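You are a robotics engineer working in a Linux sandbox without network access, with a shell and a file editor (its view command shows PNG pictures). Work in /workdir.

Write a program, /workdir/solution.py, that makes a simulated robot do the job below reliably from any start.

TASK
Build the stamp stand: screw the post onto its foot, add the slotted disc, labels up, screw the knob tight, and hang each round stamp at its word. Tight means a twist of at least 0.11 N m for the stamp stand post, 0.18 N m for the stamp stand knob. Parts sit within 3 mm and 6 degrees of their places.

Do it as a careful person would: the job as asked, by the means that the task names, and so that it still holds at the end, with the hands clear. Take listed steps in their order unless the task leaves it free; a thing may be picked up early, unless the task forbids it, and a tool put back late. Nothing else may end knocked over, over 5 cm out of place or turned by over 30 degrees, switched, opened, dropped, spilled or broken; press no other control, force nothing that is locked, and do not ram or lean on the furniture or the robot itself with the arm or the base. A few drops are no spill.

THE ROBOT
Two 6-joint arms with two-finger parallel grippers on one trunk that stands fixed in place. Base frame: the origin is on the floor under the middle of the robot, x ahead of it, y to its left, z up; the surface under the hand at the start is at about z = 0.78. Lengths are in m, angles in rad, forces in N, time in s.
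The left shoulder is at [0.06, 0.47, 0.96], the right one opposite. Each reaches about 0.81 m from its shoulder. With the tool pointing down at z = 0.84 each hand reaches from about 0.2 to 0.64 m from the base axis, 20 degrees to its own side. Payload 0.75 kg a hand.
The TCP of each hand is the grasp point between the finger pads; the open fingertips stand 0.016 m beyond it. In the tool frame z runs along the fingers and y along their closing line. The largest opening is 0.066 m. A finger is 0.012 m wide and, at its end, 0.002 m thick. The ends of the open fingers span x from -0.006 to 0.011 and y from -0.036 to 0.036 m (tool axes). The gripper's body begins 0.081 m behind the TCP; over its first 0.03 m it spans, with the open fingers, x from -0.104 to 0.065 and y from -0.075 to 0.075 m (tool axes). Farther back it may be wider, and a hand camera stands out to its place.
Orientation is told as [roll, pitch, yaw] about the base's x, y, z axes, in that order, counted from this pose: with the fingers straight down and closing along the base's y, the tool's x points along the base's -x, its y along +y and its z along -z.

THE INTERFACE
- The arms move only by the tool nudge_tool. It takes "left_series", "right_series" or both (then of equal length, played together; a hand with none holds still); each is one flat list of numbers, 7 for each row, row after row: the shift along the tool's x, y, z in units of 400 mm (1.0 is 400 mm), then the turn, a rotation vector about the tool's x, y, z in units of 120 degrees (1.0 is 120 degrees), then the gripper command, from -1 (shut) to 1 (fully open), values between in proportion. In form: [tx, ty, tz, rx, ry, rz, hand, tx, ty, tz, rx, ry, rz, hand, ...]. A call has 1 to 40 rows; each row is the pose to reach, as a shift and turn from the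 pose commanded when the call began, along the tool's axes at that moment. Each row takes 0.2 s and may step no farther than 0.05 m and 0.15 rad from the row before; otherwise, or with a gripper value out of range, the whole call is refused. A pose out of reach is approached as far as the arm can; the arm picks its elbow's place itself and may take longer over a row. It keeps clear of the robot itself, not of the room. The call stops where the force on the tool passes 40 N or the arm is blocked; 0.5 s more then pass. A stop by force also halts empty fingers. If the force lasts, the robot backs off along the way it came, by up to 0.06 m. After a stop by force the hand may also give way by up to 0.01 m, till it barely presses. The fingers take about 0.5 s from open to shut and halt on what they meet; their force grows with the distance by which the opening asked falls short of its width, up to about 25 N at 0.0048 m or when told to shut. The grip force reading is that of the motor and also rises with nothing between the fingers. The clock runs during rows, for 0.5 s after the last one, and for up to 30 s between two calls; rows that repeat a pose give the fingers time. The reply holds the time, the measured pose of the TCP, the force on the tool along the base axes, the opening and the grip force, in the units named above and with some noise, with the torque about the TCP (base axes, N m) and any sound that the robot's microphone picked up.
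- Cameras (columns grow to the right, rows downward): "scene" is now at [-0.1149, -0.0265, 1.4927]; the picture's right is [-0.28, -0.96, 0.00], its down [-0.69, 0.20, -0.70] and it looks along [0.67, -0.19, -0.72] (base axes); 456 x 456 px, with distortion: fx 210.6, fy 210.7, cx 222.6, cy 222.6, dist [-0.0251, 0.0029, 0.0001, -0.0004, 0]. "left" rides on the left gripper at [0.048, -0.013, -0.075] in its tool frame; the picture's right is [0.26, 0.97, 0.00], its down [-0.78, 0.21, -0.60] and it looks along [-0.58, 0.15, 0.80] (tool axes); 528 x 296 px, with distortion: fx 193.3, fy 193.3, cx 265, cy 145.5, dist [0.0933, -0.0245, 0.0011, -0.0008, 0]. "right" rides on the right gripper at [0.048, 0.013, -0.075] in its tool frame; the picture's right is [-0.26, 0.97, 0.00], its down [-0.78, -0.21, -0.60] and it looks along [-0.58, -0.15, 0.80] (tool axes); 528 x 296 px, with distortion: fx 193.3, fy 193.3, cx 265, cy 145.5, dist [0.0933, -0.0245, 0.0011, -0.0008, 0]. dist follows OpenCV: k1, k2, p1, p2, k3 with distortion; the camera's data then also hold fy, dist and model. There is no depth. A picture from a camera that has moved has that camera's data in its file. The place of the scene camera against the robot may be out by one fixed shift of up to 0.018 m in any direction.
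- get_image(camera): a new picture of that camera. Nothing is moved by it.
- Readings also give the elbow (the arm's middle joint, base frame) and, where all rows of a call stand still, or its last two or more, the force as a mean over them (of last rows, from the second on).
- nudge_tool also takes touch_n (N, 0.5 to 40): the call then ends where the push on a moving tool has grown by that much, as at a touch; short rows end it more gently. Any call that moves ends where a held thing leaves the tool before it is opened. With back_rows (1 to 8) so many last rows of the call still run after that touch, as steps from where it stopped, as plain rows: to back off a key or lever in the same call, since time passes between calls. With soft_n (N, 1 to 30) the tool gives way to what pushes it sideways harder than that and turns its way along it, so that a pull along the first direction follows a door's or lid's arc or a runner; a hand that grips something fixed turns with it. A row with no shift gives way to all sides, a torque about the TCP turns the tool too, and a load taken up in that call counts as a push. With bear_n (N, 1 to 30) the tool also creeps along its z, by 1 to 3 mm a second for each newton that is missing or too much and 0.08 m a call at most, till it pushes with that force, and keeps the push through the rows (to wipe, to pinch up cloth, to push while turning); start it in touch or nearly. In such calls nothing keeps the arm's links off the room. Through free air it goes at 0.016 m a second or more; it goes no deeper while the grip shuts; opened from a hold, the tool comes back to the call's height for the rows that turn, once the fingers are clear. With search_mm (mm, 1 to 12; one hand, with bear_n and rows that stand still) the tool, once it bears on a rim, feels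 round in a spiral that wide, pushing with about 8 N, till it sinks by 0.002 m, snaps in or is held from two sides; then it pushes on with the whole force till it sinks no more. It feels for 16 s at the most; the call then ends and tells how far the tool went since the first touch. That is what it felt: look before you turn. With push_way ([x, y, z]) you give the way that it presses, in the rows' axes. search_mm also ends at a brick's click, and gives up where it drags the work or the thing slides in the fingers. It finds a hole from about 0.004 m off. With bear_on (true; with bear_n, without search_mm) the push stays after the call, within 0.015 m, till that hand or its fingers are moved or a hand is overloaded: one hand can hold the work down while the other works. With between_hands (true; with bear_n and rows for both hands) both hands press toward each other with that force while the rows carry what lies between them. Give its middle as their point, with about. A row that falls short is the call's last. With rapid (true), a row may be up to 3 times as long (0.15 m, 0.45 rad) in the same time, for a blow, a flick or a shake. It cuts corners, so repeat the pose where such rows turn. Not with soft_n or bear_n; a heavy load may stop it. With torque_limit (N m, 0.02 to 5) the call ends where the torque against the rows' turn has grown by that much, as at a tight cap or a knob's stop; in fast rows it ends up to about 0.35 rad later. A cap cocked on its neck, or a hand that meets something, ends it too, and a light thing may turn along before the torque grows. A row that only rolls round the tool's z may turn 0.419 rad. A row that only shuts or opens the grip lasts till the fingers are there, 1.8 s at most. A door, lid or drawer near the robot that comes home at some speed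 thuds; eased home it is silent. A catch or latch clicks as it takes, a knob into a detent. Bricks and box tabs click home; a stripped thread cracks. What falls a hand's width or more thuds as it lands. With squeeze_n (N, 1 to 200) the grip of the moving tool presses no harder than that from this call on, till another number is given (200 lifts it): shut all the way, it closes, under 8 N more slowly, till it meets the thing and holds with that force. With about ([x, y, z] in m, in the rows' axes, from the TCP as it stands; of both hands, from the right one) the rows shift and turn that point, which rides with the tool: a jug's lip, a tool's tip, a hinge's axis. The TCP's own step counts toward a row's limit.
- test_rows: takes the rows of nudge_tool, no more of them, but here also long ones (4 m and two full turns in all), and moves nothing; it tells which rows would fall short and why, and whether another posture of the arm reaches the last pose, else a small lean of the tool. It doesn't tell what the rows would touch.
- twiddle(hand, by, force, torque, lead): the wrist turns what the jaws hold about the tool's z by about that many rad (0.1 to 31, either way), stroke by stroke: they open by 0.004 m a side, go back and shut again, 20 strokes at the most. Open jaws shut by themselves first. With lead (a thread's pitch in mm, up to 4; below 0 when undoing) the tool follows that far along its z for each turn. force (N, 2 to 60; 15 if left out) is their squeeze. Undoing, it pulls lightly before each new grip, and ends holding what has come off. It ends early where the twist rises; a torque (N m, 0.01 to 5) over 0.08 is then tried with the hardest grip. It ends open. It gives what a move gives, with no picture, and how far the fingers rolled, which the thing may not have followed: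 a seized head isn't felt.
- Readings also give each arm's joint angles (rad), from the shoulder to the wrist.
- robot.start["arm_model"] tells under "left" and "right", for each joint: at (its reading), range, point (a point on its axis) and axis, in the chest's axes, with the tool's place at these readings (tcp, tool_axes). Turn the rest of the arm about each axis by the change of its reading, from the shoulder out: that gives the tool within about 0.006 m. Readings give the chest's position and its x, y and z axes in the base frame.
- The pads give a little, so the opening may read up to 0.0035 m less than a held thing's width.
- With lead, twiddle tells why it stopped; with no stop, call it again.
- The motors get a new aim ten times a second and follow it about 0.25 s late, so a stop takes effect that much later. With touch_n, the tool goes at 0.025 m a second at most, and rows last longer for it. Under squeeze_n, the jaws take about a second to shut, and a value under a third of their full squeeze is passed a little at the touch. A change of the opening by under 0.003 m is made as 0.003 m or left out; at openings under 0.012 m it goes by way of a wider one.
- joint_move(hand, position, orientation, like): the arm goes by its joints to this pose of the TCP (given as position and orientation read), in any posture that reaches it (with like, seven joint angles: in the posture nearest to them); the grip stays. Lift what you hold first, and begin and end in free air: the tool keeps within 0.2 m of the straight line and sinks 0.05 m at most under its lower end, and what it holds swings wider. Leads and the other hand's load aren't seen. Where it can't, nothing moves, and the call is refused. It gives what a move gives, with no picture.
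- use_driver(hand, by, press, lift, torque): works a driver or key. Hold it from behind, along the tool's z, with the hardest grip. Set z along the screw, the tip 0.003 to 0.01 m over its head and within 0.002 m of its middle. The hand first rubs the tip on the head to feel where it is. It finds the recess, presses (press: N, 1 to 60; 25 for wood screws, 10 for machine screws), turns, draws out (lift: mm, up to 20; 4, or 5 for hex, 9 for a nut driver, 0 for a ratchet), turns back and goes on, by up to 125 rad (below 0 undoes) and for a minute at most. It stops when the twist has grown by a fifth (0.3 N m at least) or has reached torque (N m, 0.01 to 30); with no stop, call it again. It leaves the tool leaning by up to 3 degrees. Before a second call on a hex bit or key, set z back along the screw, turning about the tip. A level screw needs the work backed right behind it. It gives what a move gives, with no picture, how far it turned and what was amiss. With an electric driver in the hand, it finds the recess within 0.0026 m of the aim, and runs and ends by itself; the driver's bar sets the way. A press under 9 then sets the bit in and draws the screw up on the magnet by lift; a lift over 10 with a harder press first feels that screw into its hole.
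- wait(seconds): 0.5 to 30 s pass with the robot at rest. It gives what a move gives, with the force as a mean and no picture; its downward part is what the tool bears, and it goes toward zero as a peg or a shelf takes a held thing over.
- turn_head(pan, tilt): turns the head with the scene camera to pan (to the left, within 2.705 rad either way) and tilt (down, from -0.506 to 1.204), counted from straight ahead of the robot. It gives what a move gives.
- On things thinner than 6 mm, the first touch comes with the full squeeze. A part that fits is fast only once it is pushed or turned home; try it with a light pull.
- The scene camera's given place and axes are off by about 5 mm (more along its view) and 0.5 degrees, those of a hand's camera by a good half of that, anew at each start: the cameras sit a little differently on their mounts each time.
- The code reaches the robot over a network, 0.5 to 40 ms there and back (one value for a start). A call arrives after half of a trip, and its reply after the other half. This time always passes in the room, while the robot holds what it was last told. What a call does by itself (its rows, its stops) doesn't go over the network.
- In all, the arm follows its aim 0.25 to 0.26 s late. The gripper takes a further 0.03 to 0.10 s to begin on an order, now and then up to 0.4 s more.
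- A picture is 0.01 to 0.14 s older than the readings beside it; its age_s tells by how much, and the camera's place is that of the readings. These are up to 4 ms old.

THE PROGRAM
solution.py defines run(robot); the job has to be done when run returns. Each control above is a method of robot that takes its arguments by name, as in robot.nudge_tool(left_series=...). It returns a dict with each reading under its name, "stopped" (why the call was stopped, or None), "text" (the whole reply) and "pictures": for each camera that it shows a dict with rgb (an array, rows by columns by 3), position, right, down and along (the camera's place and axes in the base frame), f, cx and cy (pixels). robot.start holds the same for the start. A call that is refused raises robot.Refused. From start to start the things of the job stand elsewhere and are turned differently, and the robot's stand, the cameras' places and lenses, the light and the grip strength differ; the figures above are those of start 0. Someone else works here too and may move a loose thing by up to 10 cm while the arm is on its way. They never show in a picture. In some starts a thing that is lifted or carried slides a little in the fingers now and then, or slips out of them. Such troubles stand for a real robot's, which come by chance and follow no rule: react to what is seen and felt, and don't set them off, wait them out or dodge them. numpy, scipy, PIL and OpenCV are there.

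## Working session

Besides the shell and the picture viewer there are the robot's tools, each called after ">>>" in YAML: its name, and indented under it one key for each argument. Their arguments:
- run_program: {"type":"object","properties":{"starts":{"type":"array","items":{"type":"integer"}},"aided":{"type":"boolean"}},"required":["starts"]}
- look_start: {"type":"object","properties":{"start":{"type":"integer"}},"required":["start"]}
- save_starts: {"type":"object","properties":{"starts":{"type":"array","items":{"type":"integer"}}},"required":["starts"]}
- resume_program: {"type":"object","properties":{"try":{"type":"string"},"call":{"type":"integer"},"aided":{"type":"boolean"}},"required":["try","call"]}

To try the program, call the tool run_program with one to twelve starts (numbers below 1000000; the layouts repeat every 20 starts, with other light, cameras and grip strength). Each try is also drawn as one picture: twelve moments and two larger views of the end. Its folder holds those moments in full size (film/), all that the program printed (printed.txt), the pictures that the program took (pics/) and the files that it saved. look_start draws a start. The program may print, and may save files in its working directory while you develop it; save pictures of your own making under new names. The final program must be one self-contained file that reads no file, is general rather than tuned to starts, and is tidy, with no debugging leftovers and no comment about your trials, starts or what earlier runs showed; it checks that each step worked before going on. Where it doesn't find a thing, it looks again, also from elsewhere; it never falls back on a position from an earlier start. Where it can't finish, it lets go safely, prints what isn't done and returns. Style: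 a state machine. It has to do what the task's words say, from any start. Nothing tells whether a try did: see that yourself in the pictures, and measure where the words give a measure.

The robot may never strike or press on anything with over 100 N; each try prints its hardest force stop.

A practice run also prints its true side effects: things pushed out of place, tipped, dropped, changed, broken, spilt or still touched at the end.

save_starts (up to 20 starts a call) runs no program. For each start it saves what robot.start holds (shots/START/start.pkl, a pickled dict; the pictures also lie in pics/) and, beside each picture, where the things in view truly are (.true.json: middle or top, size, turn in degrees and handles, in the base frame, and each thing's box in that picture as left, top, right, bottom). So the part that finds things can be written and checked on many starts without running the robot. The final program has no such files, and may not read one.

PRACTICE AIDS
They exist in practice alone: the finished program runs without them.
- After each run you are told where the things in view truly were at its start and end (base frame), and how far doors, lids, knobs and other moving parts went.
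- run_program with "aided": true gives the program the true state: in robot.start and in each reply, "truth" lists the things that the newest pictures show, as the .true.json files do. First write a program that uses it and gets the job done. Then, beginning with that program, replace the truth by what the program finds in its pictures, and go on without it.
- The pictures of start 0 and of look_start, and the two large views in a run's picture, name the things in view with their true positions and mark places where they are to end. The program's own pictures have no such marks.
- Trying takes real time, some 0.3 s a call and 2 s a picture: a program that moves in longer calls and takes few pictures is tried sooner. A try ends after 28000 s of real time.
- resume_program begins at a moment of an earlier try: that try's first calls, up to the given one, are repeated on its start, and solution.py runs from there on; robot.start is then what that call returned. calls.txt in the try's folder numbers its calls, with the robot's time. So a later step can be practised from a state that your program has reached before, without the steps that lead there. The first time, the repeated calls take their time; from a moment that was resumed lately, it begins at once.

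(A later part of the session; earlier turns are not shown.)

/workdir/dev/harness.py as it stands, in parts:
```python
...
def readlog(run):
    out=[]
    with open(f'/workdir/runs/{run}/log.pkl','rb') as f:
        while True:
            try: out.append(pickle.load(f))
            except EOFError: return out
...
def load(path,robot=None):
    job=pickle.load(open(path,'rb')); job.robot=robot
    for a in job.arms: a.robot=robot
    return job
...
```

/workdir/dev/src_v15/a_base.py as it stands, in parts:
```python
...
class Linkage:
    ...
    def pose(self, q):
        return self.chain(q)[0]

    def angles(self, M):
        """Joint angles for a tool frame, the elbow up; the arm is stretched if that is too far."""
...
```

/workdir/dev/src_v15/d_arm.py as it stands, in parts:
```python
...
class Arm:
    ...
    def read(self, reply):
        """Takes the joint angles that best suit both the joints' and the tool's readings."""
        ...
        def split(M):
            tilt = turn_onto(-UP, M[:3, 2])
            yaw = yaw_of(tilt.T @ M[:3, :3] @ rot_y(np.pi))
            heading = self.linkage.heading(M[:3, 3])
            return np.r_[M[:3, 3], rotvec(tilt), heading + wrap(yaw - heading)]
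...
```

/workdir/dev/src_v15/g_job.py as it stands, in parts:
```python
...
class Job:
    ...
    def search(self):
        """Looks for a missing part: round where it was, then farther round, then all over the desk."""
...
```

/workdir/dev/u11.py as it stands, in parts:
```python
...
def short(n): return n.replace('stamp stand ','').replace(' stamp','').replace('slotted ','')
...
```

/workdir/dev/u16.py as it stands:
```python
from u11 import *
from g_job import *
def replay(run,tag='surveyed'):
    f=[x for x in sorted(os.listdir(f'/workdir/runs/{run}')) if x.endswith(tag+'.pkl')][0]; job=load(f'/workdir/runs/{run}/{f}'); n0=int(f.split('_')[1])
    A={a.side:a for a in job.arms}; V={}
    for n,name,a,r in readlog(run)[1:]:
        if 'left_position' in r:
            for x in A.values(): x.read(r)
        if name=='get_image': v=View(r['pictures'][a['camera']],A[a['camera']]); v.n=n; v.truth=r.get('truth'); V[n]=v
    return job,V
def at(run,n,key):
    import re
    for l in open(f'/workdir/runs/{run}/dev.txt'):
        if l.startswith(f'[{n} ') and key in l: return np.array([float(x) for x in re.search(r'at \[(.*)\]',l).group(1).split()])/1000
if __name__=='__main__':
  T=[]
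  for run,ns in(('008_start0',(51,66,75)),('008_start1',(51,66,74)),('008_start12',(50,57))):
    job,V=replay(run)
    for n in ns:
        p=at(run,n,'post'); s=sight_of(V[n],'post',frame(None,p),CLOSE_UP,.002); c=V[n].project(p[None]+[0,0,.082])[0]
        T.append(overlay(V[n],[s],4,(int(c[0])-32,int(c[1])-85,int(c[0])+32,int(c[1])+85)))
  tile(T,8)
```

```bash
cd /workdir; grep -h "held post \|locate foot\|over post\|short.*post.*foot\|stroke\|rests\|placed\|locate post" runs/015_start43/dev.txt | cut -c1-150 | sed -n 4,48p | sed 's/ t0//g; s/; disc.*//'; echo; grep -A22 "^\[.*gap.*post" runs/015_start47/dev.txt | grep -v "take\|grip\|==" | cut -c1-150; grep -h "over disc" runs/015_start47/dev.txt; python3 - <<'E'
import sys; sys.path.insert(0,'dev')
from harness import *
import glob,re,collections
for run in ['015_start40','015_start50','015_start43']:
    c=collections.Counter()
    for n,name,a,r in readlog(run):
        for l in r.get('text','').split('\n'):
            if re.search('sound|crack|thud|click',l): c[l[:80]]+=1
    print(run,c.most_common(5))
E
```

```text
[58 126] locate foot sup 0.94/0.96 n 39 d [-2.1 -3.5 -2.   6.1 14.8  0.9] at [ 358.8 -155.5  778. ]
[61 132] over post post [363, -154, 874] y-114 t1; foot [364, -153, 797] y-111
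[62 134] short [2.49 1.08 4.81] [-0.1, -0.6, 3.3] post [366, -153, 872] y-113 t1; foot [364, -153, 797] y-111
[64 135] held post sup 0.80/0.80 n 65 d [-2.8  0.4 -0.1  6.9 45.2 -0.5] at [ 356.6 -159.   821.3]
[64 135] locate foot sup 0.92/0.93 n 39 d [-0.6 -0.4  0.5 -2.4 -0.9 -0. ] at [ 358.2 -156.   778.5]
[66 139] over post post [364, -153, 874] y-114 t1; foot [364, -153, 797] y-111
[67 140] short [0.84 1.78 4.34] [-0.6, 0.6, 1.0] post [364, -152, 872] y-114 t1; foot [364, -153, 797] y-111
[69 142] held post sup 0.74/0.75 n 63 d [-0.6  0.   0.1  2.4 12.1 -0. ] at [ 355.9 -157.1  820.9]
[69 142] locate foot sup 0.87/0.88 n 39 d [ 0.1 -0.3 -0.3 -0.2  5.2  0.1] at [ 358.4 -156.3  778.1]
[71 146] over post post [362, -153, 875] y-114 t2; foot [364, -153, 797] y-111
[72 148] short [1.34 0.51 3.98] [0.2, -1.7, 0.3] post [363, -153, 871] y-114 t1; foot [364, -153, 797] y-111
[74 149] held post sup 0.75/0.76 n 61 d [-1.2  0.1 -0.1  0.6 11.6  0.1] at [ 356.3 -157.7  822. ]
[74 149] locate foot sup 0.90/0.92 n 36 d [-0.2  0.2 -0.   0.8  2.3 -0. ] at [ 358.1 -156.2  778.1]
[76 153] over post post [362, -156, 874] y-114 t2; foot [364, -153, 797] y-111
[77 155] short [0.36 0.16 0.15] [1.1, 0.2, -0.4] post [362, -155, 867] y-114 t2; foot [364, -153, 797] y-111
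[78 156] short [2.51 1.1  4.2 ] [1.6, 1.4, 2.8] post [364, -154, 865] y-114; foot [364, -154, 797] y-112
[79 156] held post sup 0.77/0.77 n 56 d [-2.4  0.5  1.  -2.7  3.9 -1.5] at [ 358.6 -156.9  806.1]
[79 156] rests [  0.35  -0.83   0.66  -0.58  -5.61 737.34]
[83 161] locate post sup 0.86/0.87 n 68 d [ 0.2 -0.5  0.2  1.3  2.5  0.1] at [ 358.7 -156.3  805.6]
[83 161] placed post [364, -154, 865] y-114; foot [364, -154, 797] y-112
[85 169] locate post sup 0.74/0.87 n 77 d [ 5.1  0.3  0.4  1.8  3.6 -0. ] at [ 362.  -152.5  806. ]
[87 171] locate post sup 0.88/0.92 n 77 d [-0.  -0.4  1.2  0.2  4.6 -0. ] at [ 362.2 -152.7  807.2]
[91 179] stroke 0.41 False 2.69 0.02 [-2.9, -0.3, 0.2] post [363, -152, 864] y-64; foot [363, -152, 797] y-114
[96 187] locate post sup 0.80/0.84 n 73 d [ 0.4  1.6 -0.8  1.1  4.8 -0. ] at [ 361.4 -151.3  806.5]
[101 197] stroke 0.41 False 2.683 0.03 [-2.2, 0.8, 0.1] post [362, -149, 863] y-15; foot [362, -149, 797] y-117
[106 204] locate post sup 0.83/0.87 n 72 d [ 1.5  3.1 -0.8  1.2  4.7  0. ] at [ 360.2 -148.1  805.6]
[111 215] stroke 0.41 False 2.702 0 [-1.0, 3.3, 0.3] post [361, -145, 862] y33; foot [361, -144, 797] y-122
[116 223] locate post sup 0.70/0.76 n 73 d [ 0.4  3.1  0.5  3.2  6.9 -0.1] at [ 358.2 -145.7  806.1]
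[122 235] stroke 0.41 False 2.7 -0.01 [-2.5, 2.0, 0.6] post [358, -143, 862] y82 t1; foot [358, -141, 798] y-125 t1
[127 243] locate post sup 0.61/0.63 n 70 d [ 3.3  5.3 -0.7  5.1 -0.3 -0.1] at [ 356.7 -139.7  805.4]
[131 252] stroke 0.41 True 1.124 -0.25 [2.2, 2.1, 2.4] post [360, -138, 860] y-139; foot [360, -138, 797] y-138
[137 259] locate post sup 0.75/0.82 n 72 d [ 1.8 -1.1 -0.9  3.8  2.6 -0. ] at [ 358.8 -139.2  804.4]
[151 275] locate post sup 0.84/0.87 n 77 d [ 0.7  0.4 -1.3  2.2 -2.  -0. ] at [ 358.9 -138.4  803.2]
[151 275] locate foot sup 0.95/1.00 n 56 d [-0.2  0.6  1.3 -1.   2.3  0. ] at [ 358.7 -137.9  779.4]
[231 456] rests [ -0.28  -0.23  -1.18   0.87  -0.27 -59.93]
[235 460] placed disc [360, -137, 897] y25; post [360, -138, 860] y-139
[273 536] rests [ -0.81  -0.49   1.07   0.76 113.9   87.67]
[287 557] rests [  0.82  -0.25   0.2    9.21 -28.61  89.23]
[291 561] placed knob [360, -138, 924] y-168
[298 577] stroke 0.41 False 2.69 0.03 [0.5, 1.3, -0.3] knob [361, -135, 923] y-119 t1; foot [362, -132, 798] y-147 t1
[307 592] stroke 0.41 False 2.688 0.05 [3.7, 3.6, 1.0] knob [362, -131, 922] y-71; foot [362, -131, 797] y-148
[318 609] stroke 0.41 False 2.688 0.04 [4.0, 6.2, 3.8] knob [362, -129, 920] y-22; foot [362, -129, 797] y-151
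[327 624] stroke 0.41 False 2.683 0.02 [0.3, 2.5, 0.4] knob [362, -127, 920] y27; foot [362, -126, 797] y-155
[336 641] stroke 0.41 False 2.683 0.05 [0.0, 1.4, -0.5] knob [362, -125, 918] y76; foot [362, -125, 797] y-156
[347 662] stroke 0.2 False 2.69 0.04 [0.4, 0.4, -0.8] knob [362, -124, 917] y126; foot [362, -123, 797] y-158

[163 321] gap 0.644 post [452, -171, 860] y-107 t0; foot [452, -171, 797] y-135 t0; disc [384, -527, 790] y-85 t0
[165 328] locate disc sup 0.99/0.99 n 129 d [ 1.7 -0.4 -0.7 -0.2 -2.8 -2.1] at [ 390.2 -524.8  779.3]
[167 330] locate disc sup 1.00/1.00 n 111 d [ 0.2 -0.3 -0.1 -2.2 -3.8  0. ] at [ 390.4 -525.1  779.2]
[173 342] held disc sup 0.93/0.95 n 100 d [  0.1   0.1   0.2  -1.6  -7.3 144.4] at [ 452.6 -167.5  924.4]
[176 347] glide 0 [-0.35 -0.56 -1.74]
[176 347] over disc disc [451, -172, 930] y-30 t1; post [452, -171, 860] y-107 t0
[177 348] short [2.01 1.13 3.54] [4.4, 2.8, -0.2] disc [454, -170, 928] y-30 t0; post [452, -171, 860] y-107 t0
[179 350] held disc sup 0.97/0.99 n 100 d [ 0.  -0.   0.  -0.1  0.1 -0.1] at [ 455.2 -168.1  926.8]
[184 358] glide 1 [ 0.44 -0.62 -1.37]
[184 358] over disc disc [453, -172, 930] y-30 t0; post [452, -171, 860] y-107 t0
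[185 359] short [ 0.85 -0.13  3.17] [2.2, 0.1, 1.6] disc [454, -171, 928] y-30 t0; post [452, -171, 860] y-107 t0
[187 361] held disc sup 0.95/0.97 n 99 d [-0.  -0.   0.   0.  -0.  -0.2] at [ 452.6 -166.8  928.6]
[198 378] glide 3 [ 0.77  1.22 -1.72]
[198 378] over disc disc [452, -169, 930] y-30 t1; post [452, -171, 860] y-107 t0
[199 379] short [1.51 0.97 3.37] [-0.8, -0.3, -1.1] disc [452, -169, 928] y-30 t0; post [452, -171, 860] y-107 t0
[201 381] held disc sup 0.94/0.95 n 99 d [-0.   0.   0.   0.3  0.7 -0.3] at [ 452.1 -169.6  928.4]
[212 398] glide 3 [-0.09 -0.21 -0.24]
[212 398] over disc disc [451, -172, 932] y-30 t0; post [452, -171, 860] y-107 t0
[213 400] short [ 0.43  0.2  -1.1 ] [2.4, 3.3, -2.9] disc [451, -172, 924] y-30 t0; post [452, -171, 860] y-107 t0
[214 403] short [0.68 0.42 3.7 ] [-1.5, 0.2, 1.2] disc [451, -172, 897] y-30 t0; post [452, -171, 860] y-107 t0
[176 347] over disc disc [451, -172, 930] y-30 t1; post [452, -171, 860] y-107 t0
[184 358] over disc disc [453, -172, 930] y-30 t0; post [452, -171, 860] y-107 t0
[198 378] over disc disc [452, -169, 930] y-30 t1; post [452, -171, 860] y-107 t0
[212 398] over disc disc [451, -172, 932] y-30 t0; post [452, -171, 860] y-107 t0
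015_start40 []
015_start50 []
015_start43 []
```

```bash
cd /workdir/dev; cat > u29.py <<'E'
from u21 import *
run=sys.argv[1]; lo,hi=int(sys.argv[2]),int(sys.argv[3])
f=sorted(x for x in os.listdir(f'/workdir/runs/{run}') if x.startswith('state_'))[-1]; job=load(f'/workdir/runs/{run}/{f}'); a=job.arm
print((a.errors*1000).round(1))
for n,name,k,r in readlog(run)[1:]:
    if lo<=n<=hi and 'left_position' in r:
        a.read(r); T={short(t['name']):t for t in r.get('truth') or []}; s=np.array(k.get('right_series',[0]*7)).reshape(-1,7)
        print(n,name[:5],len(s),(s[-1,:3]*400).round(1),(a.pose[:3,3]*1000).round(1),(a.pose[:2,2]*1000).round(0),'roll %.2f op %.1f'%(a.angles[5],a.opening*1000),r['right_ft_force'],[(np.array(T[x]['centre'][:2])*1000).astype(int).tolist() for x in('foot','post') if x in T])
E
python3 u29.py 015_start43 94 124 | cut -c1-150
```

```text
[-2.3 10.8  0.1  1.3 17.1 37.3  0.7  1.4 -6.   1.  -6.9 -0.   0.9  4.2  5.1 -1.  -6.1  2.5]
94 nudge 14 [0. 0. 0.] [ 361.9 -153.   886.6] [-0. -0.] roll -2.69 op 31.0 [-1.5, -1.4, -0.7] [[362, -153], [362, -153]]
95 nudge 5 [-0.1  0.  -1.1] [ 362.3 -152.7  886.9] [1. 1.] roll -2.74 op 31.0 [0.4, 1.6, -1.3] [[362, -153], [362, -153]]
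97 nudge 3 [-0.6 -1.9  0.7] [ 360.1 -152.3  887. ] [-4. -2.] roll -2.74 op 31.0 [-4.1, -5.8, -2.6] [[362, -153], [362, -153]]
98 nudge 3 [ 0.7 -0.5  0.2] [ 360.7 -151.3  886.3] [-4.  1.] roll -2.74 op 31.0 [-3.5, -3.6, -2.3] [[362, -153], [362, -153]]
99 nudge 1 [0. 0. 0.] [ 360.8 -151.4  886.4] [-4.  1.] roll -2.74 op 19.1 [-3.8, -2.2, -0.6] [[362, -153], [362, -153]]
100 nudge 1 [-0.2  0.1  4. ] [ 360.9 -151.4  886.4] [-4.  1.] roll -2.74 op 19.1 [0.2, -0.5, 4.4] [[362, -153], [362, -153]]
101 nudge 14 [0. 0. 0.] [ 359.3 -147.6  885.3] [ 0. 14.] roll 2.68 op 19.1 [-2.2, 0.8, 0.1] [[362, -149], [362, -149]]
102 nudge 1 [ 0.1  0.  -3. ] [ 359.2 -147.7  885.3] [-0. 13.] roll 2.69 op 19.1 [-3.2, -1.3, -0.1] [[361, -149], [361, -149]]
103 nudge 1 [0. 0. 0.] [ 360.2 -149.6  885.7] [2. 6.] roll 2.70 op 31.0 [-0.3, 0.5, -1.6] [[361, -149], [361, -149]]
104 nudge 14 [0. 0. 0.] [ 360.4 -150.7  885.7] [0. 3.] roll -2.69 op 31.0 [0.1, -0.8, -1.5] [[361, -149], [361, -149]]
105 nudge 5 [ 0.3  0.7 -1.1] [ 361.4 -150.5  886.1] [1. 3.] roll -2.74 op 31.0 [-0.3, 0.7, -1.4] [[361, -149], [361, -149]]
107 nudge 3 [-0.5 -3.8  0.7] [ 358.9 -149.3  885.3] [-5. -3.] roll -2.74 op 31.0 [-4.0, -4.8, -2.7] [[361, -149], [361, -149]]
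108 nudge 3 [ 1.2  0.1 -0.1] [ 360.6 -148.1  885.7] [ 2. -0.] roll -2.74 op 31.0 [0.4, 1.6, -0.3] [[361, -149], [361, -149]]
109 nudge 1 [0. 0. 0.] [ 360.4 -147.8  885.8] [2. 0.] roll -2.74 op 18.9 [-2.6, -1.6, -0.4] [[361, -149], [361, -149]]
110 nudge 1 [-0.2  0.1  4. ] [ 360.5 -147.7  885.8] [2. 1.] roll -2.74 op 18.9 [1.1, 0.4, 2.6] [[361, -149], [361, -149]]
111 nudge 14 [0. 0. 0.] [ 358.7 -142.6  884.8] [ 8. 15.] roll 2.70 op 18.9 [-1.0, 3.3, 0.3] [[361, -144], [361, -145]]
112 nudge 1 [ 0.2  0.1 -3. ] [ 357.4 -144.4  884.7] [-1.  7.] roll 2.70 op 18.9 [-3.4, -0.2, -0.6] [[359, -147], [359, -147]]
113 nudge 1 [0. 0. 0.] [ 359.6 -146.6  884.6] [1. 5.] roll 2.70 op 31.0 [0.8, 1.3, 0.3] [[359, -147], [359, -147]]
114 nudge 14 [0. 0. 0.] [ 360.  -147.1  884.9] [2. 3.] roll -2.69 op 31.0 [-1.3, 0.2, -1.2] [[359, -147], [359, -147]]
115 nudge 5 [-0.1  0.7 -1. ] [ 361.2 -147.4  888.5] [6. 6.] roll -2.74 op 31.0 [-0.9, -0.6, -0.9] [[359, -147], [359, -147]]
117 nudge 4 [-1.5 -3.7  0.2] [ 358.3 -146.5  884.4] [-2. -5.] roll -2.74 op 31.0 [0.7, 1.0, -0.9] [[359, -147], [359, -147]]
118 nudge 3 [ 0.5 -0.1 -0.5] [ 358.8 -145.6  884.6] [ 1. -1.] roll -2.74 op 31.0 [1.7, 2.8, -0.3] [[359, -147], [359, -147]]
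119 nudge 3 [-0.   0.3 -0.5] [ 358.6 -145.4  886.1] [2. 1.] roll -2.74 op 31.0 [-0.1, -0.4, -2.6] [[359, -147], [359, -147]]
120 nudge 1 [0. 0. 0.] [ 358.6 -145.3  886.3] [2. 2.] roll -2.74 op 19.1 [-1.1, 0.7, 0.2] [[359, -147], [359, -147]]
121 nudge 1 [-0.2  0.1  4. ] [ 358.7 -145.2  886.2] [2. 3.] roll -2.74 op 19.1 [1.6, 0.8, 3.5] [[359, -147], [359, -147]]
122 nudge 14 [0. 0. 0.] [ 356.2 -140.2  886. ] [ 5. 17.] roll 2.70 op 19.1 [-2.5, 2.0, 0.6] [[358, -141], [358, -143]]
123 nudge 1 [ 0.1  0.1 -3. ] [ 355.6 -140.6  885.7] [ 3. 13.] roll 2.70 op 19.1 [-1.9, 1.1, -0.2] [[358, -142], [357, -143]]
124 nudge 1 [0. 0. 0.] [ 357.8 -144.2  886.1] [5. 4.] roll 2.70 op 31.0 [0.0, 0.6, -1.8] [[358, -141], [358, -141]]
```

```bash
cd /workdir; wc -l src/*.py; ls runs | tail -30; free -m; nproc
```

```text
  184 src/a_base.py
  399 src/b_vision.py
  287 src/c_find.py
  232 src/d_arm.py
   21 src/devlog.py
  166 src/e_room.py
  255 src/f_bench.py
  503 src/g_job.py
 2047 total
008_start0
008_start1
008_start12
009_start12
010_start12
011_start12
012_start0
012_start1
012_start12
012_start4
013_start14
013_start9
014_start14
014_start15
014_start22
014_start25
014_start31
014_start6
015_start14
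015_start40
015_start41
015_start43
015_start44
015_start47
015_start48
015_start50
015_start52
015_start53
015_start56
015_start57
               total        used        free      shared  buff/cache   available
Mem:            3984         346        3298          13         562        3638
Swap:              0           0           0
2
```

```bash
cd /workdir; cat src/a_base.py src/b_vision.py
```

```text
"""Builds the stamp stand: post on the foot, slotted disc, knob, and ten stamps at their words.

The parts are found by colour and located by fitting their outlines to the hand cameras'
pictures. The same fits calibrate both arms. A state machine (class Job) does the steps.
"""
import collections
import copy
import enum
import itertools

import cv2
import numpy as np
from scipy.optimize import linear_sum_assignment

from devlog import log, truth, checkpoint  # BUILD

DESK_Z = 0.78
UP = np.array([0.0, 0.0, 1.0])


# ---------------------------------------------------------------- rigid motions

def rot(vector):
    """Rotation matrix of a rotation vector."""
    return cv2.Rodrigues(np.asarray(vector, float))[0]


def rot_y(angle):
    return rot([0, angle, 0])


def rot_z(angle):
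    return rot([0, 0, angle])


def rotvec(R):
    """Rotation vector of a rotation matrix."""
    v = np.array([R[2, 1] - R[1, 2], R[0, 2] - R[2, 0], R[1, 0] - R[0, 1]]) / 2
    return v if np.trace(R) > 2.9999 else cv2.Rodrigues(np.ascontiguousarray(R))[0].ravel()


def frame(R=None, p=(0, 0, 0)):
    M = np.eye(4)
    if R is not None:
        M[:3, :3] = R
    M[:3, 3] = p
    return M


def inverse(M):
    return frame(M[:3, :3].T, -M[:3, :3].T @ M[:3, 3])


def apply(M, points):
    return points @ M[:3, :3].T + M[:3, 3]


def nudge(x):
    """Frame of a shift x[:3] and a turn x[3:]."""
    return frame(rot(x[3:]), x[:3])


def between(A, B):
    """Shift and turn from frame A to frame B, along A's axes."""
    D = inverse(A) @ B
    return np.r_[D[:3, 3], rotvec(D[:3, :3])]


def shifted(M, by):
    return frame(M[:3, :3], M[:3, 3] + by)


def at_height(M, z):
    return frame(M[:3, :3], [M[0, 3], M[1, 3], z])


def unit(v):
    return v / (np.linalg.norm(v, axis=-1, keepdims=True) + 1e-12)


def wrap(angle):
    return (angle + np.pi) % (2 * np.pi) - np.pi


def turn_onto(a, b):
    """The least rotation that takes the direction a to the direction b."""
    axis = np.cross(a, b)
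    return rot(unit(axis) * np.arctan2(np.linalg.norm(axis), a @ b))


def tilt_of(M):
    return np.arccos(np.clip(M[2, 2], -1, 1))


def yaw_of(M):
    return np.arctan2(M[1, 0], M[0, 0])


def apart(A, B):
    """Level distance between two frames."""
    return np.linalg.norm(A[:2, 3] - B[:2, 3])


def standing(xy, z=DESK_Z, yaw=0.0):
    return frame(rot_z(yaw), [xy[0], xy[1], z])


def tool_pose(p, yaw, lean=0.0):
    """Fingers down, the hand's camera looking toward yaw, the fingertips leaning that way."""
    return frame(rot_z(yaw) @ rot_y(np.pi - lean), p)


def blend(A, B, share):
    return A @ nudge(between(A, B) * share)


# ---------------------------------------------------------------- arm geometry

class Linkage:
    """Waist, shoulder, elbow, forearm roll, wrist pitch and wrist roll of one arm."""
    UPPER_ARM = np.array([0.05955, 0.0, 0.3])
    FOREARM = 0.3
    HAND = 0.2
    AXES = (2, 1, 1, 2, 1, 2)
    LOW = np.array([-3.0, -1.7, 0.16, -2.9, 0.15, -2.95])
    HIGH = np.array([3.0, 1.17, 3.0, 2.9, 2.14, 2.95])

    def __init__(self, shoulder):
        self.base = frame(None, shoulder)

    def chain(self, q):
        """The tool's frame, and each joint's axis and a point on it."""
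        links = (0 * UP, self.UPPER_ARM, self.FOREARM * UP, 0 * UP, 0 * UP, self.HAND * UP)
        R, p, axes, points = self.base[:3, :3], self.base[:3, 3], [], []
        for angle, axis, link in zip(q, self.AXES, links):
            axes.append(R[:, axis])
            points.append(p)
            R = R @ (rot_y(angle) if axis == 1 else rot_z(angle))
            p = p + R @ link
        return frame(R, p), np.array(axes), np.array(points)

    def pose(self, q):
        return self.chain(q)[0]

    def angles(self, M):
        """Joint angles for a tool frame, the elbow up; the arm is stretched if that is too far."""
        M = inverse(self.base) @ M
        w = M[:3, 3] - self.HAND * M[:3, 2]
        upper, bend = np.linalg.norm(self.UPPER_ARM), np.arctan2(*self.UPPER_ARM[::2])
        cos = (w @ w - upper ** 2 - self.FOREARM ** 2) / (2 * upper * self.FOREARM)
        elbow = np.arccos(np.clip(cos, -1, 1))
        shoulder = np.arctan2(np.hypot(w[0], w[1]), w[2]) - np.arctan2(
            self.FOREARM * np.sin(elbow), upper + self.FOREARM * np.cos(elbow))
        waist = np.arctan2(w[1], w[0])
        W = (rot_z(waist) @ rot_y(shoulder + elbow)).T @ M[:3, :3]
        return np.array([waist, shoulder - bend, elbow + bend, np.arctan2(W[1, 2], W[0, 2]),
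                         np.arccos(np.clip(W[2, 2], -1, 1)), np.arctan2(W[2, 1], -W[2, 0])])

    def within_limits(self, q):
        return bool(np.all(q > self.LOW) and np.all(q < self.HIGH))

    def overreach(self, M, reach):
        """The level shift toward the shoulder that brings the wrist within this reach."""
        wrist = M[:3, 3] - self.HAND * M[:3, 2] - self.base[:3, 3]
        level = np.linalg.norm(wrist[:2])
        excess = level - np.sqrt(max(reach ** 2 - wrist[2] ** 2, 0))
        return -max(excess, 0) * np.r_[wrist[:2] / level, 0]

    def gravity(self, q):
        """The torque of the arm's own weight on each joint."""
        tool, axes, points = self.chain(q)
        masses = ((0.8, (points[1] + points[2]) / 2, 2), (0.8, (points[2] + points[4]) / 2, 4),
                  (0.75, apply(tool, np.array([-0.01, 0, -0.11])), 6))
        return sum((np.cross(middle - points, -9.81 * mass * UP) * axes).sum(1) * (np.arange(6) < borne_by)
                   for mass, middle, borne_by in masses)

    def heading(self, p):
        return np.arctan2(p[1] - self.base[1, 3], p[0] - self.base[0, 3])


def read_pose(reply, side):
    roll, pitch, yaw = reply[side + "_orientation"]
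    R = rot_z(yaw) @ rot_y(pitch) @ rot([roll, 0, 0]) @ rot_y(np.pi)
    return frame(R, reply[side + "_position"])
from a_base import *  # BUILD
# ---------------------------------------------------------------- pictures

WOOD = np.array([0.92, 0.69, 0.45])
# Hue (degrees), saturation and brightness of each material, in light that shows the desk as WOOD.
PAINTS = {
    "void": ((-14, 11), (0.28, 2), (0.3, 9)),
    "rush": ((13, 28), (0.3, 2), (1.12, 9)),
    "due": ((43, 62), (0.4, 2), (0.3, 9)),
    "posted": ((95, 160), (0.15, 2), (0.2, 9)),
    "sent": ((165, 197), (0.25, 2), (0.2, 9)),
    "copy": ((210, 238), (0.3, 2), (0.2, 9)),
    "audit": ((248, 292), (0.22, 2), (0.2, 9)),
    "draft": ((305, 348), (0.14, 0.6), (0.7, 9)),
    "final": (None, (-1, 0.2), (1.02, 9)),
    "credit": (None, (-1, 0.27), (-1, 0.98)),
    "black": (None, (-1, 0.27), (-1, 0.85)),
    "steel": (None, (-1, 0.27), (0.3, 9)),
    "plate": (None, (-1, 0.18), (0.65, 9)),
    "finger": (None, (-1, 2), (-1, 0.42)),
    "wood": ((24, 39), (0.2, 0.75), (0.45, 9)),
}
WORDS = tuple(PAINTS)[:10]


def window(x, limits, soft):
    return np.clip(np.minimum(x - limits[0], limits[1] - x) / soft + 0.5, 0, 1)


class View:
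    """One picture of a hand's camera, with the arm's state when it was taken."""

    def __init__(self, picture, arm):
        self.arm, self.angles, self.opening, self.held = arm, arm.angles.copy(), arm.opening, arm.held
        self.rgb = picture["rgb"].astype(np.float32)
        self.size = np.array(self.rgb.shape[1::-1])
        self.focal = np.array([picture["f"], picture.get("fy", picture["f"])])
        self.centre = np.array([picture["cx"], picture["cy"]])
        self.lens = np.array(picture.get("dist", np.zeros(5)), float)
        self.maps = {}
        self.mask_fingers()
        self.balance()

    @property
    def camera(self):
        return self.arm.pose_at(self.angles) @ self.arm.mount

    def pixels(self, points):
        """Where points given in the camera's frame show in the picture."""
        depth = np.maximum(points[..., 2], 1e-3)
        x, y = points[..., 0] / depth, points[..., 1] / depth
        k1, k2, p1, p2, k3 = self.lens
        r2 = np.minimum(x * x + y * y, 3.5)
        gain = 1 + r2 * (k1 + r2 * (k2 + r2 * k3))
        bent = (x * gain + 2 * p1 * x * y + p2 * (r2 + 2 * x * x),
                y * gain + 2 * p2 * x * y + p1 * (r2 + 2 * y * y))
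        return np.clip(np.stack(bent, -1), -9, 9) * self.focal + self.centre

    def project(self, points):
        return self.pixels(apply(inverse(self.camera), points))

    @staticmethod
    def sample(image, uv, method=cv2.INTER_LINEAR):
        grid = uv.reshape(-1, uv.shape[-2], 2).astype(np.float32)
        values = cv2.remap(image, grid, None, method, borderMode=cv2.BORDER_CONSTANT)
        return values.reshape(uv.shape[:-1] + image.shape[2:])

    def mask_fingers(self):
        """self.clear is 1 where the picture shows the room and not the hand."""
        self.clear = np.zeros(self.rgb.shape[:2], np.float32)
        self.clear[2:-2, 2:-2] = 1
        self.inside = self.clear.copy()
        self.clear[int(0.8 * self.size[1]):] = 0
        for corners in Fingers(self.opening).blocks():
            self.hide(apply(inverse(self.arm.mount), corners))

    def hide(self, points):
        """Masks the convex body with these points, given in the camera's frame."""
        hull = cv2.convexHull(np.round(self.pixels(points)).astype(np.int32))
        cv2.fillConvexPoly(self.clear, hull, 0)
        cv2.polylines(self.clear, [hull], True, 0, 5)

    def without(self, parts, above=0.0):
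        """A copy in which those cylinders of these parts (name: place) are masked that reach above this height."""
        view, to_camera = copy.copy(self), inverse(self.camera)
        view.clear = self.clear.copy()
        for name, place in parts.items():
            for points in hoops(name):
                seen = apply(to_camera @ place, points)
                if apply(place, points)[:, 2].max() > above and seen[:, 2].max() > 0.02:
                    view.hide(seen)
        return view

    def balance(self):
        """Takes the colour of the light from the desk's wood, or from the last picture of it."""
        hue, saturation, value = cv2.split(cv2.cvtColor(self.rgb, cv2.COLOR_RGB2HSV))
        wooden = (abs(hue - 31) < 9) & (saturation > 0.35) & (value > 60) & (self.clear > 0)
        if wooden.sum() > 4000 or self.arm.light is None and wooden.any():
            self.arm.light = np.median(self.rgb[wooden], axis=0) / WOOD
        light = self.arm.light if self.arm.light is not None else np.full(3, 200.0)
        self.colours = cv2.GaussianBlur(self.rgb / light.astype(np.float32), (0, 0), 0.6)
        self.hsv = cv2.split(cv2.cvtColor(self.colours, cv2.COLOR_RGB2HSV))

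    def likeness(self, paint):
        """How much each pixel looks like the material, from 0 to 1."""
        if paint not in self.maps:
            hues, saturations, values = PAINTS[paint]
            like = window(self.hsv[1], saturations, 0.12) * window(self.hsv[2], values, 0.2)
            if hues:
                middle, half = (hues[0] + hues[1]) / 2, (hues[1] - hues[0]) / 2
                like *= window((self.hsv[0] - middle + 180) % 360 - 180, (-half, half), half / 2)
            self.maps[paint] = like.astype(np.float32)
        return self.maps[paint]


# ---------------------------------------------------------------- shapes

class Edges:
    """Points on a shape's edges, each with the edge's way, the way into the part and its paint."""

    def __init__(self):
        self.rows, self.paints = [], []

    def add(self, points, along, inward, paint=None, keep=slice(None)):
        rows = np.hstack(np.broadcast_arrays(points, along, inward))[keep]
        self.rows.append(rows)
        self.paints += [paint or ""] * len(rows)

    def line(self, a, b, count, inward, paint=None):
        a, b = np.asarray(a, float), np.asarray(b, float)
        shares = (np.arange(count)[:, None] + 0.5) / count
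        self.add(a + (b - a) * shares, unit(b - a), np.asarray(inward, float), paint)

    def arrays(self):
        rows = np.vstack(self.rows)
        return rows[:, :3], rows[:, 3:6], rows[:, 6:], np.array(self.paints)


def spokes(angles):
    """Radial and tangential directions at these angles."""
    cos, sin = np.cos(angles), np.sin(angles)
    return np.stack([cos, sin, 0 * cos], -1), np.stack([-sin, cos, 0 * cos], -1)


def seen_past(points, eye, radius, bottom, top):
    """True where the line of sight misses an upright cylinder about the origin."""
    ray = eye - points
    rise = np.where(abs(ray[:, 2]) < 1e-9, 1e-9, ray[:, 2])
    a, b = (bottom - points[:, 2]) / rise, (top - points[:, 2]) / rise
    first, last = np.clip(np.minimum(a, b), 0, 1), np.clip(np.maximum(a, b), 0, 1)
    nearest = -(points[:, :2] * ray[:, :2]).sum(1) / ((ray[:, :2] ** 2).sum(1) + 1e-12)
    passing = points[:, :2] + np.clip(nearest, first, last)[:, None] * ray[:, :2]
    return (last <= first) | (np.linalg.norm(passing, axis=1) > radius)


class Turned:
    """A stack of cylinders: radius, bottom, top, edge rounding (mm), paint, outlines that show."""

    def __init__(self, *pieces):
        self.pieces = [(*(np.array(piece[:4]) / 1000), *piece[4:]) for piece in pieces]
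        self.radius = max(piece[0] for piece in self.pieces)
        self.height = max(piece[2] for piece in self.pieces)
        self.solids = [piece[:3] for piece in self.pieces]

    def edges(self, eye):
        found = Edges()
        distance, bearing = np.hypot(eye[0], eye[1]), np.arctan2(eye[1], eye[0])
        for piece in self.pieces:
            radius, bottom, top, rounding, paint, outlines = piece
            own = Edges()
            count = int(np.clip(radius * 2600, 12, 90))
            out, along = spokes(np.arange(count) * 2 * np.pi / count)
            facing = out @ eye > radius
            for name, z, end in (("top", top, 1), ("bottom", bottom, -1)):
                core = out * (radius - rounding) + UP * (z - end * rounding)
                normal = unit(np.cross(along, eye - core))
                normal *= np.sign((normal * (out + end * UP)).sum(1))[:, None]
                shows = facing != (end * (eye[2] - z) > 0)
                own.add(core + rounding * normal, along, -normal, paint, shows & (name in outlines))
            if "side" in outlines and distance > 1.5 * radius:
                for out in spokes(bearing + np.arccos(radius / distance) * np.array([-1, 1]))[0]:
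                    own.line(out * radius + UP * (bottom + rounding), out * radius + UP * (top - rounding),
                             int(np.clip((top - bottom) * 300, 2, 16)), -out, paint)
            points, along, inward, _ = own.arrays()
            shows = np.ones(len(points), bool)
            for other in self.pieces:
                if other is not piece:
                    shows &= seen_past(points, eye, other[0] + 0.0004, other[1] + 0.0004, other[2] - 0.0004)
            found.add(points, along, inward, paint, shows)
        return found.arrays()


class Disc:
    """The slotted disc; its x axis runs along a label and that label's slot."""
    radius, height = 0.084, 0.02
    PLATE, LIP, HUB = 0.0042, 0.0056, 0.013
    LABEL = (0.02415, 0.0561, 0.00595)
    SLOT = (0.06205, 0.077, 0.00555)
    solids = [(radius, 0.0, LIP), (HUB, 0.0, height)]

    def edges(self, eye):
        found = Edges()
        (near, far, wide), (end, mouth, half) = self.LABEL, self.SLOT
        level = UP * self.PLATE
        for k in range(10):
            x, y = spokes(k * np.pi / 5)
            for side in (-1, 1):
                found.line(level + (near + 0.002) * x + side * wide * y,
                           level + (far - 0.002) * x + side * wide * y, 4, side * y, "plate")
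                slant = (side * eye @ y - half) / eye[2]
                if slant > -0.15:
                    edge = level * (slant > 0) + side * half * y
                    found.line(edge + (end + 0.002) * x, edge + mouth * x, 5, side * y, "plate")
            found.line(level + far * x - 0.004 * y, level + far * x + 0.004 * y, 2, x, "plate")
            found.line(level + near * x - 0.004 * y, level + near * x + 0.004 * y, 2, -x)
            if eye @ x < end:
                found.line(level + end * x - 0.0035 * y, level + end * x + 0.0035 * y, 2, -x, "plate")
            out, along = spokes((k + 0.5) * np.pi / 5 + np.array([-0.15, -0.07, 0.07, 0.15]))
            found.add(out * self.radius + UP * self.LIP, along, -out, "plate", out @ eye < 0.07)
        points, along, inward, paints = found.arrays()
        shows = seen_past(points, eye, 0.016, 0, 0.04)
        return points[shows], along[shows], inward[shows], paints[shows]


class Fingers:
    """The two fingers, in the tool's frame."""
    TIP = 0.016

    def __init__(self, opening):
        self.half = opening / 2

    def corner(self, side, near, outer, back):
        x = 0.0083 + 0.2 * back if near else -0.0015 - 0.357 * back
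        y = 0.002 + 0.438 * back if outer else 0.099 * back
        return np.array([x, side * (self.half + y), self.TIP - back])

    def blocks(self):
        return [np.array([self.corner(side, near, outer, back) for near in (0, 1) for outer in (0, 1)
                          for back in (0, 0.02, 0.04, 0.055, 0.068)]) for side in (-1, 1)]

    def edges(self, eye):
        found = Edges()
        for side in (-1, 1):
            found.line(self.corner(side, 1, 1, 0.003), self.corner(side, 1, 1, 0.036), 12, [-1, 0, 0], "finger")
            if side * eye[1] < self.half - 0.005:
                found.line(self.corner(side, 0, 0, 0.003), self.corner(side, 0, 0, 0.036), 12, [0, side, 0], "finger")
                a, b = self.corner(side, 0, 0, 0), self.corner(side, 1, 0, 0)
                found.line(0.85 * a + 0.15 * b, 0.15 * a + 0.85 * b, 6, [0, side, 0], "finger")
        return found.arrays()


def stamp_head(word):
    return 10.6, 51, 69.4, 0.7, word, "top side bottom"


STAMP_BODY = (13.5, 1.4, 16.4, 0.6, None, "top side bottom"), (4.2, 16.4, 51, 0, None, "side")
SHAPES = {word: Turned(*STAMP_BODY, stamp_head(word)) for word in WORDS}
HEADS = {word: Turned(stamp_head(word)) for word in WORDS}  # what shows of a stamp that hangs
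SHAPES["foot"] = Turned((55.6, 0, 13.8, 2.8, "black", "top side bottom"), (14.8, 13.8, 22.5, 0.3, None, "top"),
                        (3.6, 22.5, 34.3, 0.7, None, "top side"))
SHAPES["post"] = Turned((9.9, 0, 84, 0.3, None, "top side bottom"), (3.9, 84, 116, 2.3, "steel", "top side"))
SHAPES["knob"] = Turned((15, 0, 18, 1, "black", "top side bottom"))
SHAPES["disc"] = Disc()


def lies(place):
    return tilt_of(place) > 0.8


def hangs(name, place):
    return name in WORDS and not lies(place) and place[2, 3] > DESK_Z + 0.04


def footprint(name, place):
    """The middle and the radius of the circle that a part covers on the desk."""
    half = place[:2, 2] * SHAPES[name].height / 2
    return place[:2, 3] + half, SHAPES[name].radius + np.linalg.norm(half)


def hoops(name, spacing=1.0):
    """Points on rings round each cylinder of a part."""
    out = spokes(np.arange(16) * np.pi / 8)[0]
    return [np.vstack([radius * out + z * UP for z in np.linspace(bottom, top, int((top - bottom) / spacing) + 2)])
            for radius, bottom, top in SHAPES[name].solids]


def top_of(name, place):
    return apply(place, np.vstack(hoops(name)))[:, 2].max()


# ---------------------------------------------------------------- fitting a shape to a picture

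class Sight:
    """A shape fitted to one picture: its frame in the camera's, and how well that is known.

    outline is the share of its edges that the picture bears out; support also asks for their paint."""

    def __init__(self, view, shape, guess, spread, reach=6):
        """guess is the shape's frame in the camera's, spread its uncertainty along its own axes,
        and reach how many pixels it may be off."""
        self.view, self.shape, self.pose = view, shape, guess
        self.count, self.outline, self.support = 0, 0.0, 0.0
        self.weight, self.pull = np.zeros((6, 6)), np.zeros(6)
        self.mask = view.inside if isinstance(shape, Fingers) else view.clear
        prior = np.diag(1 / np.asarray(spread, float) ** 2)
        if not self.trace():
            return
        residual = self.normals @ self.best_shift(reach)
        self.measure(self.uv + residual[:, None] * self.normals, np.ones(len(residual)), 3.0)
        self.improve(guess, prior)
        for span in (3.0, 2.0, 1.5):
            if not self.trace():
                return
            targets, clearness, painted = self.match(span)
            strength = clearness * (1 + painted) / 2
            for tolerance in (span / 2, span / 3, span / 4):
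                self.measure(targets, strength, tolerance)
                self.improve(guess, prior)
        self.measure(targets, strength, 0.4)
        hits = abs(self.misses) < 0.8
        self.hits = strength * hits  # BUILD
        self.count, self.outline, self.support = len(hits), np.mean(clearness * hits), np.mean(strength * hits)

    @property
    def place(self):
        return self.view.camera @ self.pose

    @property
    def convincing(self):
        return self.outline + self.support > 0.95

    def trace(self):
        """Projects the edges that show; the normals point into the part."""
        points, along, inward, paints = self.shape.edges(inverse(self.pose)[:3, 3])
        if len(points) < 8:
            return False
        uv, ahead, within = (self.view.pixels(apply(self.pose, points + step * 1e-4)) for step in (0, along, inward))
        normals = unit((ahead - uv)[:, ::-1] * [1, -1])
        normals *= np.where(((within - uv) * normals).sum(1) < 0, -1, 1)[:, None]
        shows = (self.view.sample(self.mask, uv) > 0.99) & (apply(self.pose, points)[:, 2] > 0.02)
        self.points, self.uv, self.normals, self.paints = points[shows], uv[shows], normals[shows], paints[shows]
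        self.shown = shows.mean()
        return shows.sum() >= 8

    def paint_share(self, uv):
        """How well the colour just inside each place uv[point, trial] suits its edge."""
        share = np.ones(uv.shape[:2], np.float32)
        for paint in set(self.paints) - {""}:
            rows = self.paints == paint
            inner = uv[rows] + 2.0 * self.normals[rows, None]
            share[rows] = self.view.sample(self.view.likeness(paint), inner)
        return share

    def contrast(self, uv, gap, method=cv2.INTER_LINEAR):
        across = gap * self.normals[:, None]
        a, b = (self.view.sample(self.view.colours, uv + side * across, method) for side in (-1, 1))
        return a - b

    def best_shift(self, reach):
        steps = np.arange(-int(reach), int(reach) + 1.0)
        shifts = np.stack(np.meshgrid(steps, steps), -1).reshape(-1, 2)
        uv = self.uv[:, None] + shifts
        strength = np.sqrt(np.minimum(np.linalg.norm(self.contrast(uv, 1.0), axis=2), 0.4))
        score = (strength * (0.3 + self.paint_share(uv))).mean(0)
        return shifts[np.argmax(score * (1 - 0.1 * (shifts ** 2).sum(1) / reach ** 2))]

    def match(self, span):
        """The nearest edge across each point, how clear it is, and how well its paint suits."""
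        steps = np.arange(-span - 0.5, span + 0.51, 0.5)
        uv = self.uv[:, None] + steps[:, None] * self.normals[:, None]
        along = (self.normals[:, ::-1] * [1, -1])[:, None]
        change = sum(self.contrast(uv + side * along, 0.5, cv2.INTER_CUBIC) for side in (-0.8, 0, 0.8)) / 3
        change = np.linalg.norm(change, axis=2)
        before, peak, after = change[:, :-2], change[:, 1:-1], change[:, 2:]
        offsets = steps[1:-1] + 0.25 * np.clip((before - after) / np.minimum(before - 2 * peak + after, -1e-9), -2, 2)
        share = self.paint_share(uv[:, 1:-1])
        score = np.sqrt(peak) * (0.3 + share) * np.exp(-(offsets / span) ** 2)
        score *= (peak >= before) & (peak > after) & (peak > 0.015)
        best = (np.arange(len(score)), score.argmax(1))
        clearness = (score[best] > 0) * np.minimum(peak[best] / 0.05, 1)
        return self.uv + offsets[best][:, None] * self.normals, clearness, share[best]

    def measure(self, targets, strength, tolerance):
        """The misfit's curvature and slope; blur may move all edges in or out alike."""
        seen = apply(self.pose, self.points)
        uv = self.view.pixels(seen)
        self.misses = ((uv - targets) * self.normals).sum(1)
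        slope = np.stack([((self.view.pixels(seen + 1e-5 * axis) - uv) * self.normals).sum(1) / 1e-5
                          for axis in self.pose[:3, :3].T], 1)
        J = np.hstack([slope, np.cross(self.points, slope), np.ones((len(uv), 1))])
        w = strength / (tolerance ** 2 + self.misses ** 2)
        H, g = J.T @ (J * w[:, None]), J.T @ (w * self.misses)
        blur = H[:6, 6] / (H[6, 6] + 1 / 0.2 ** 2)
        self.weight, self.pull = H[:6, :6] - np.outer(blur, H[6, :6]), g[:6] - blur * g[6]

    def improve(self, guess, prior):
        step = np.linalg.solve(self.weight + prior, self.pull + prior @ between(guess, self.pose))
        self.pose = self.pose @ nudge(-step)
        self.pull = self.pull - self.weight @ step
```

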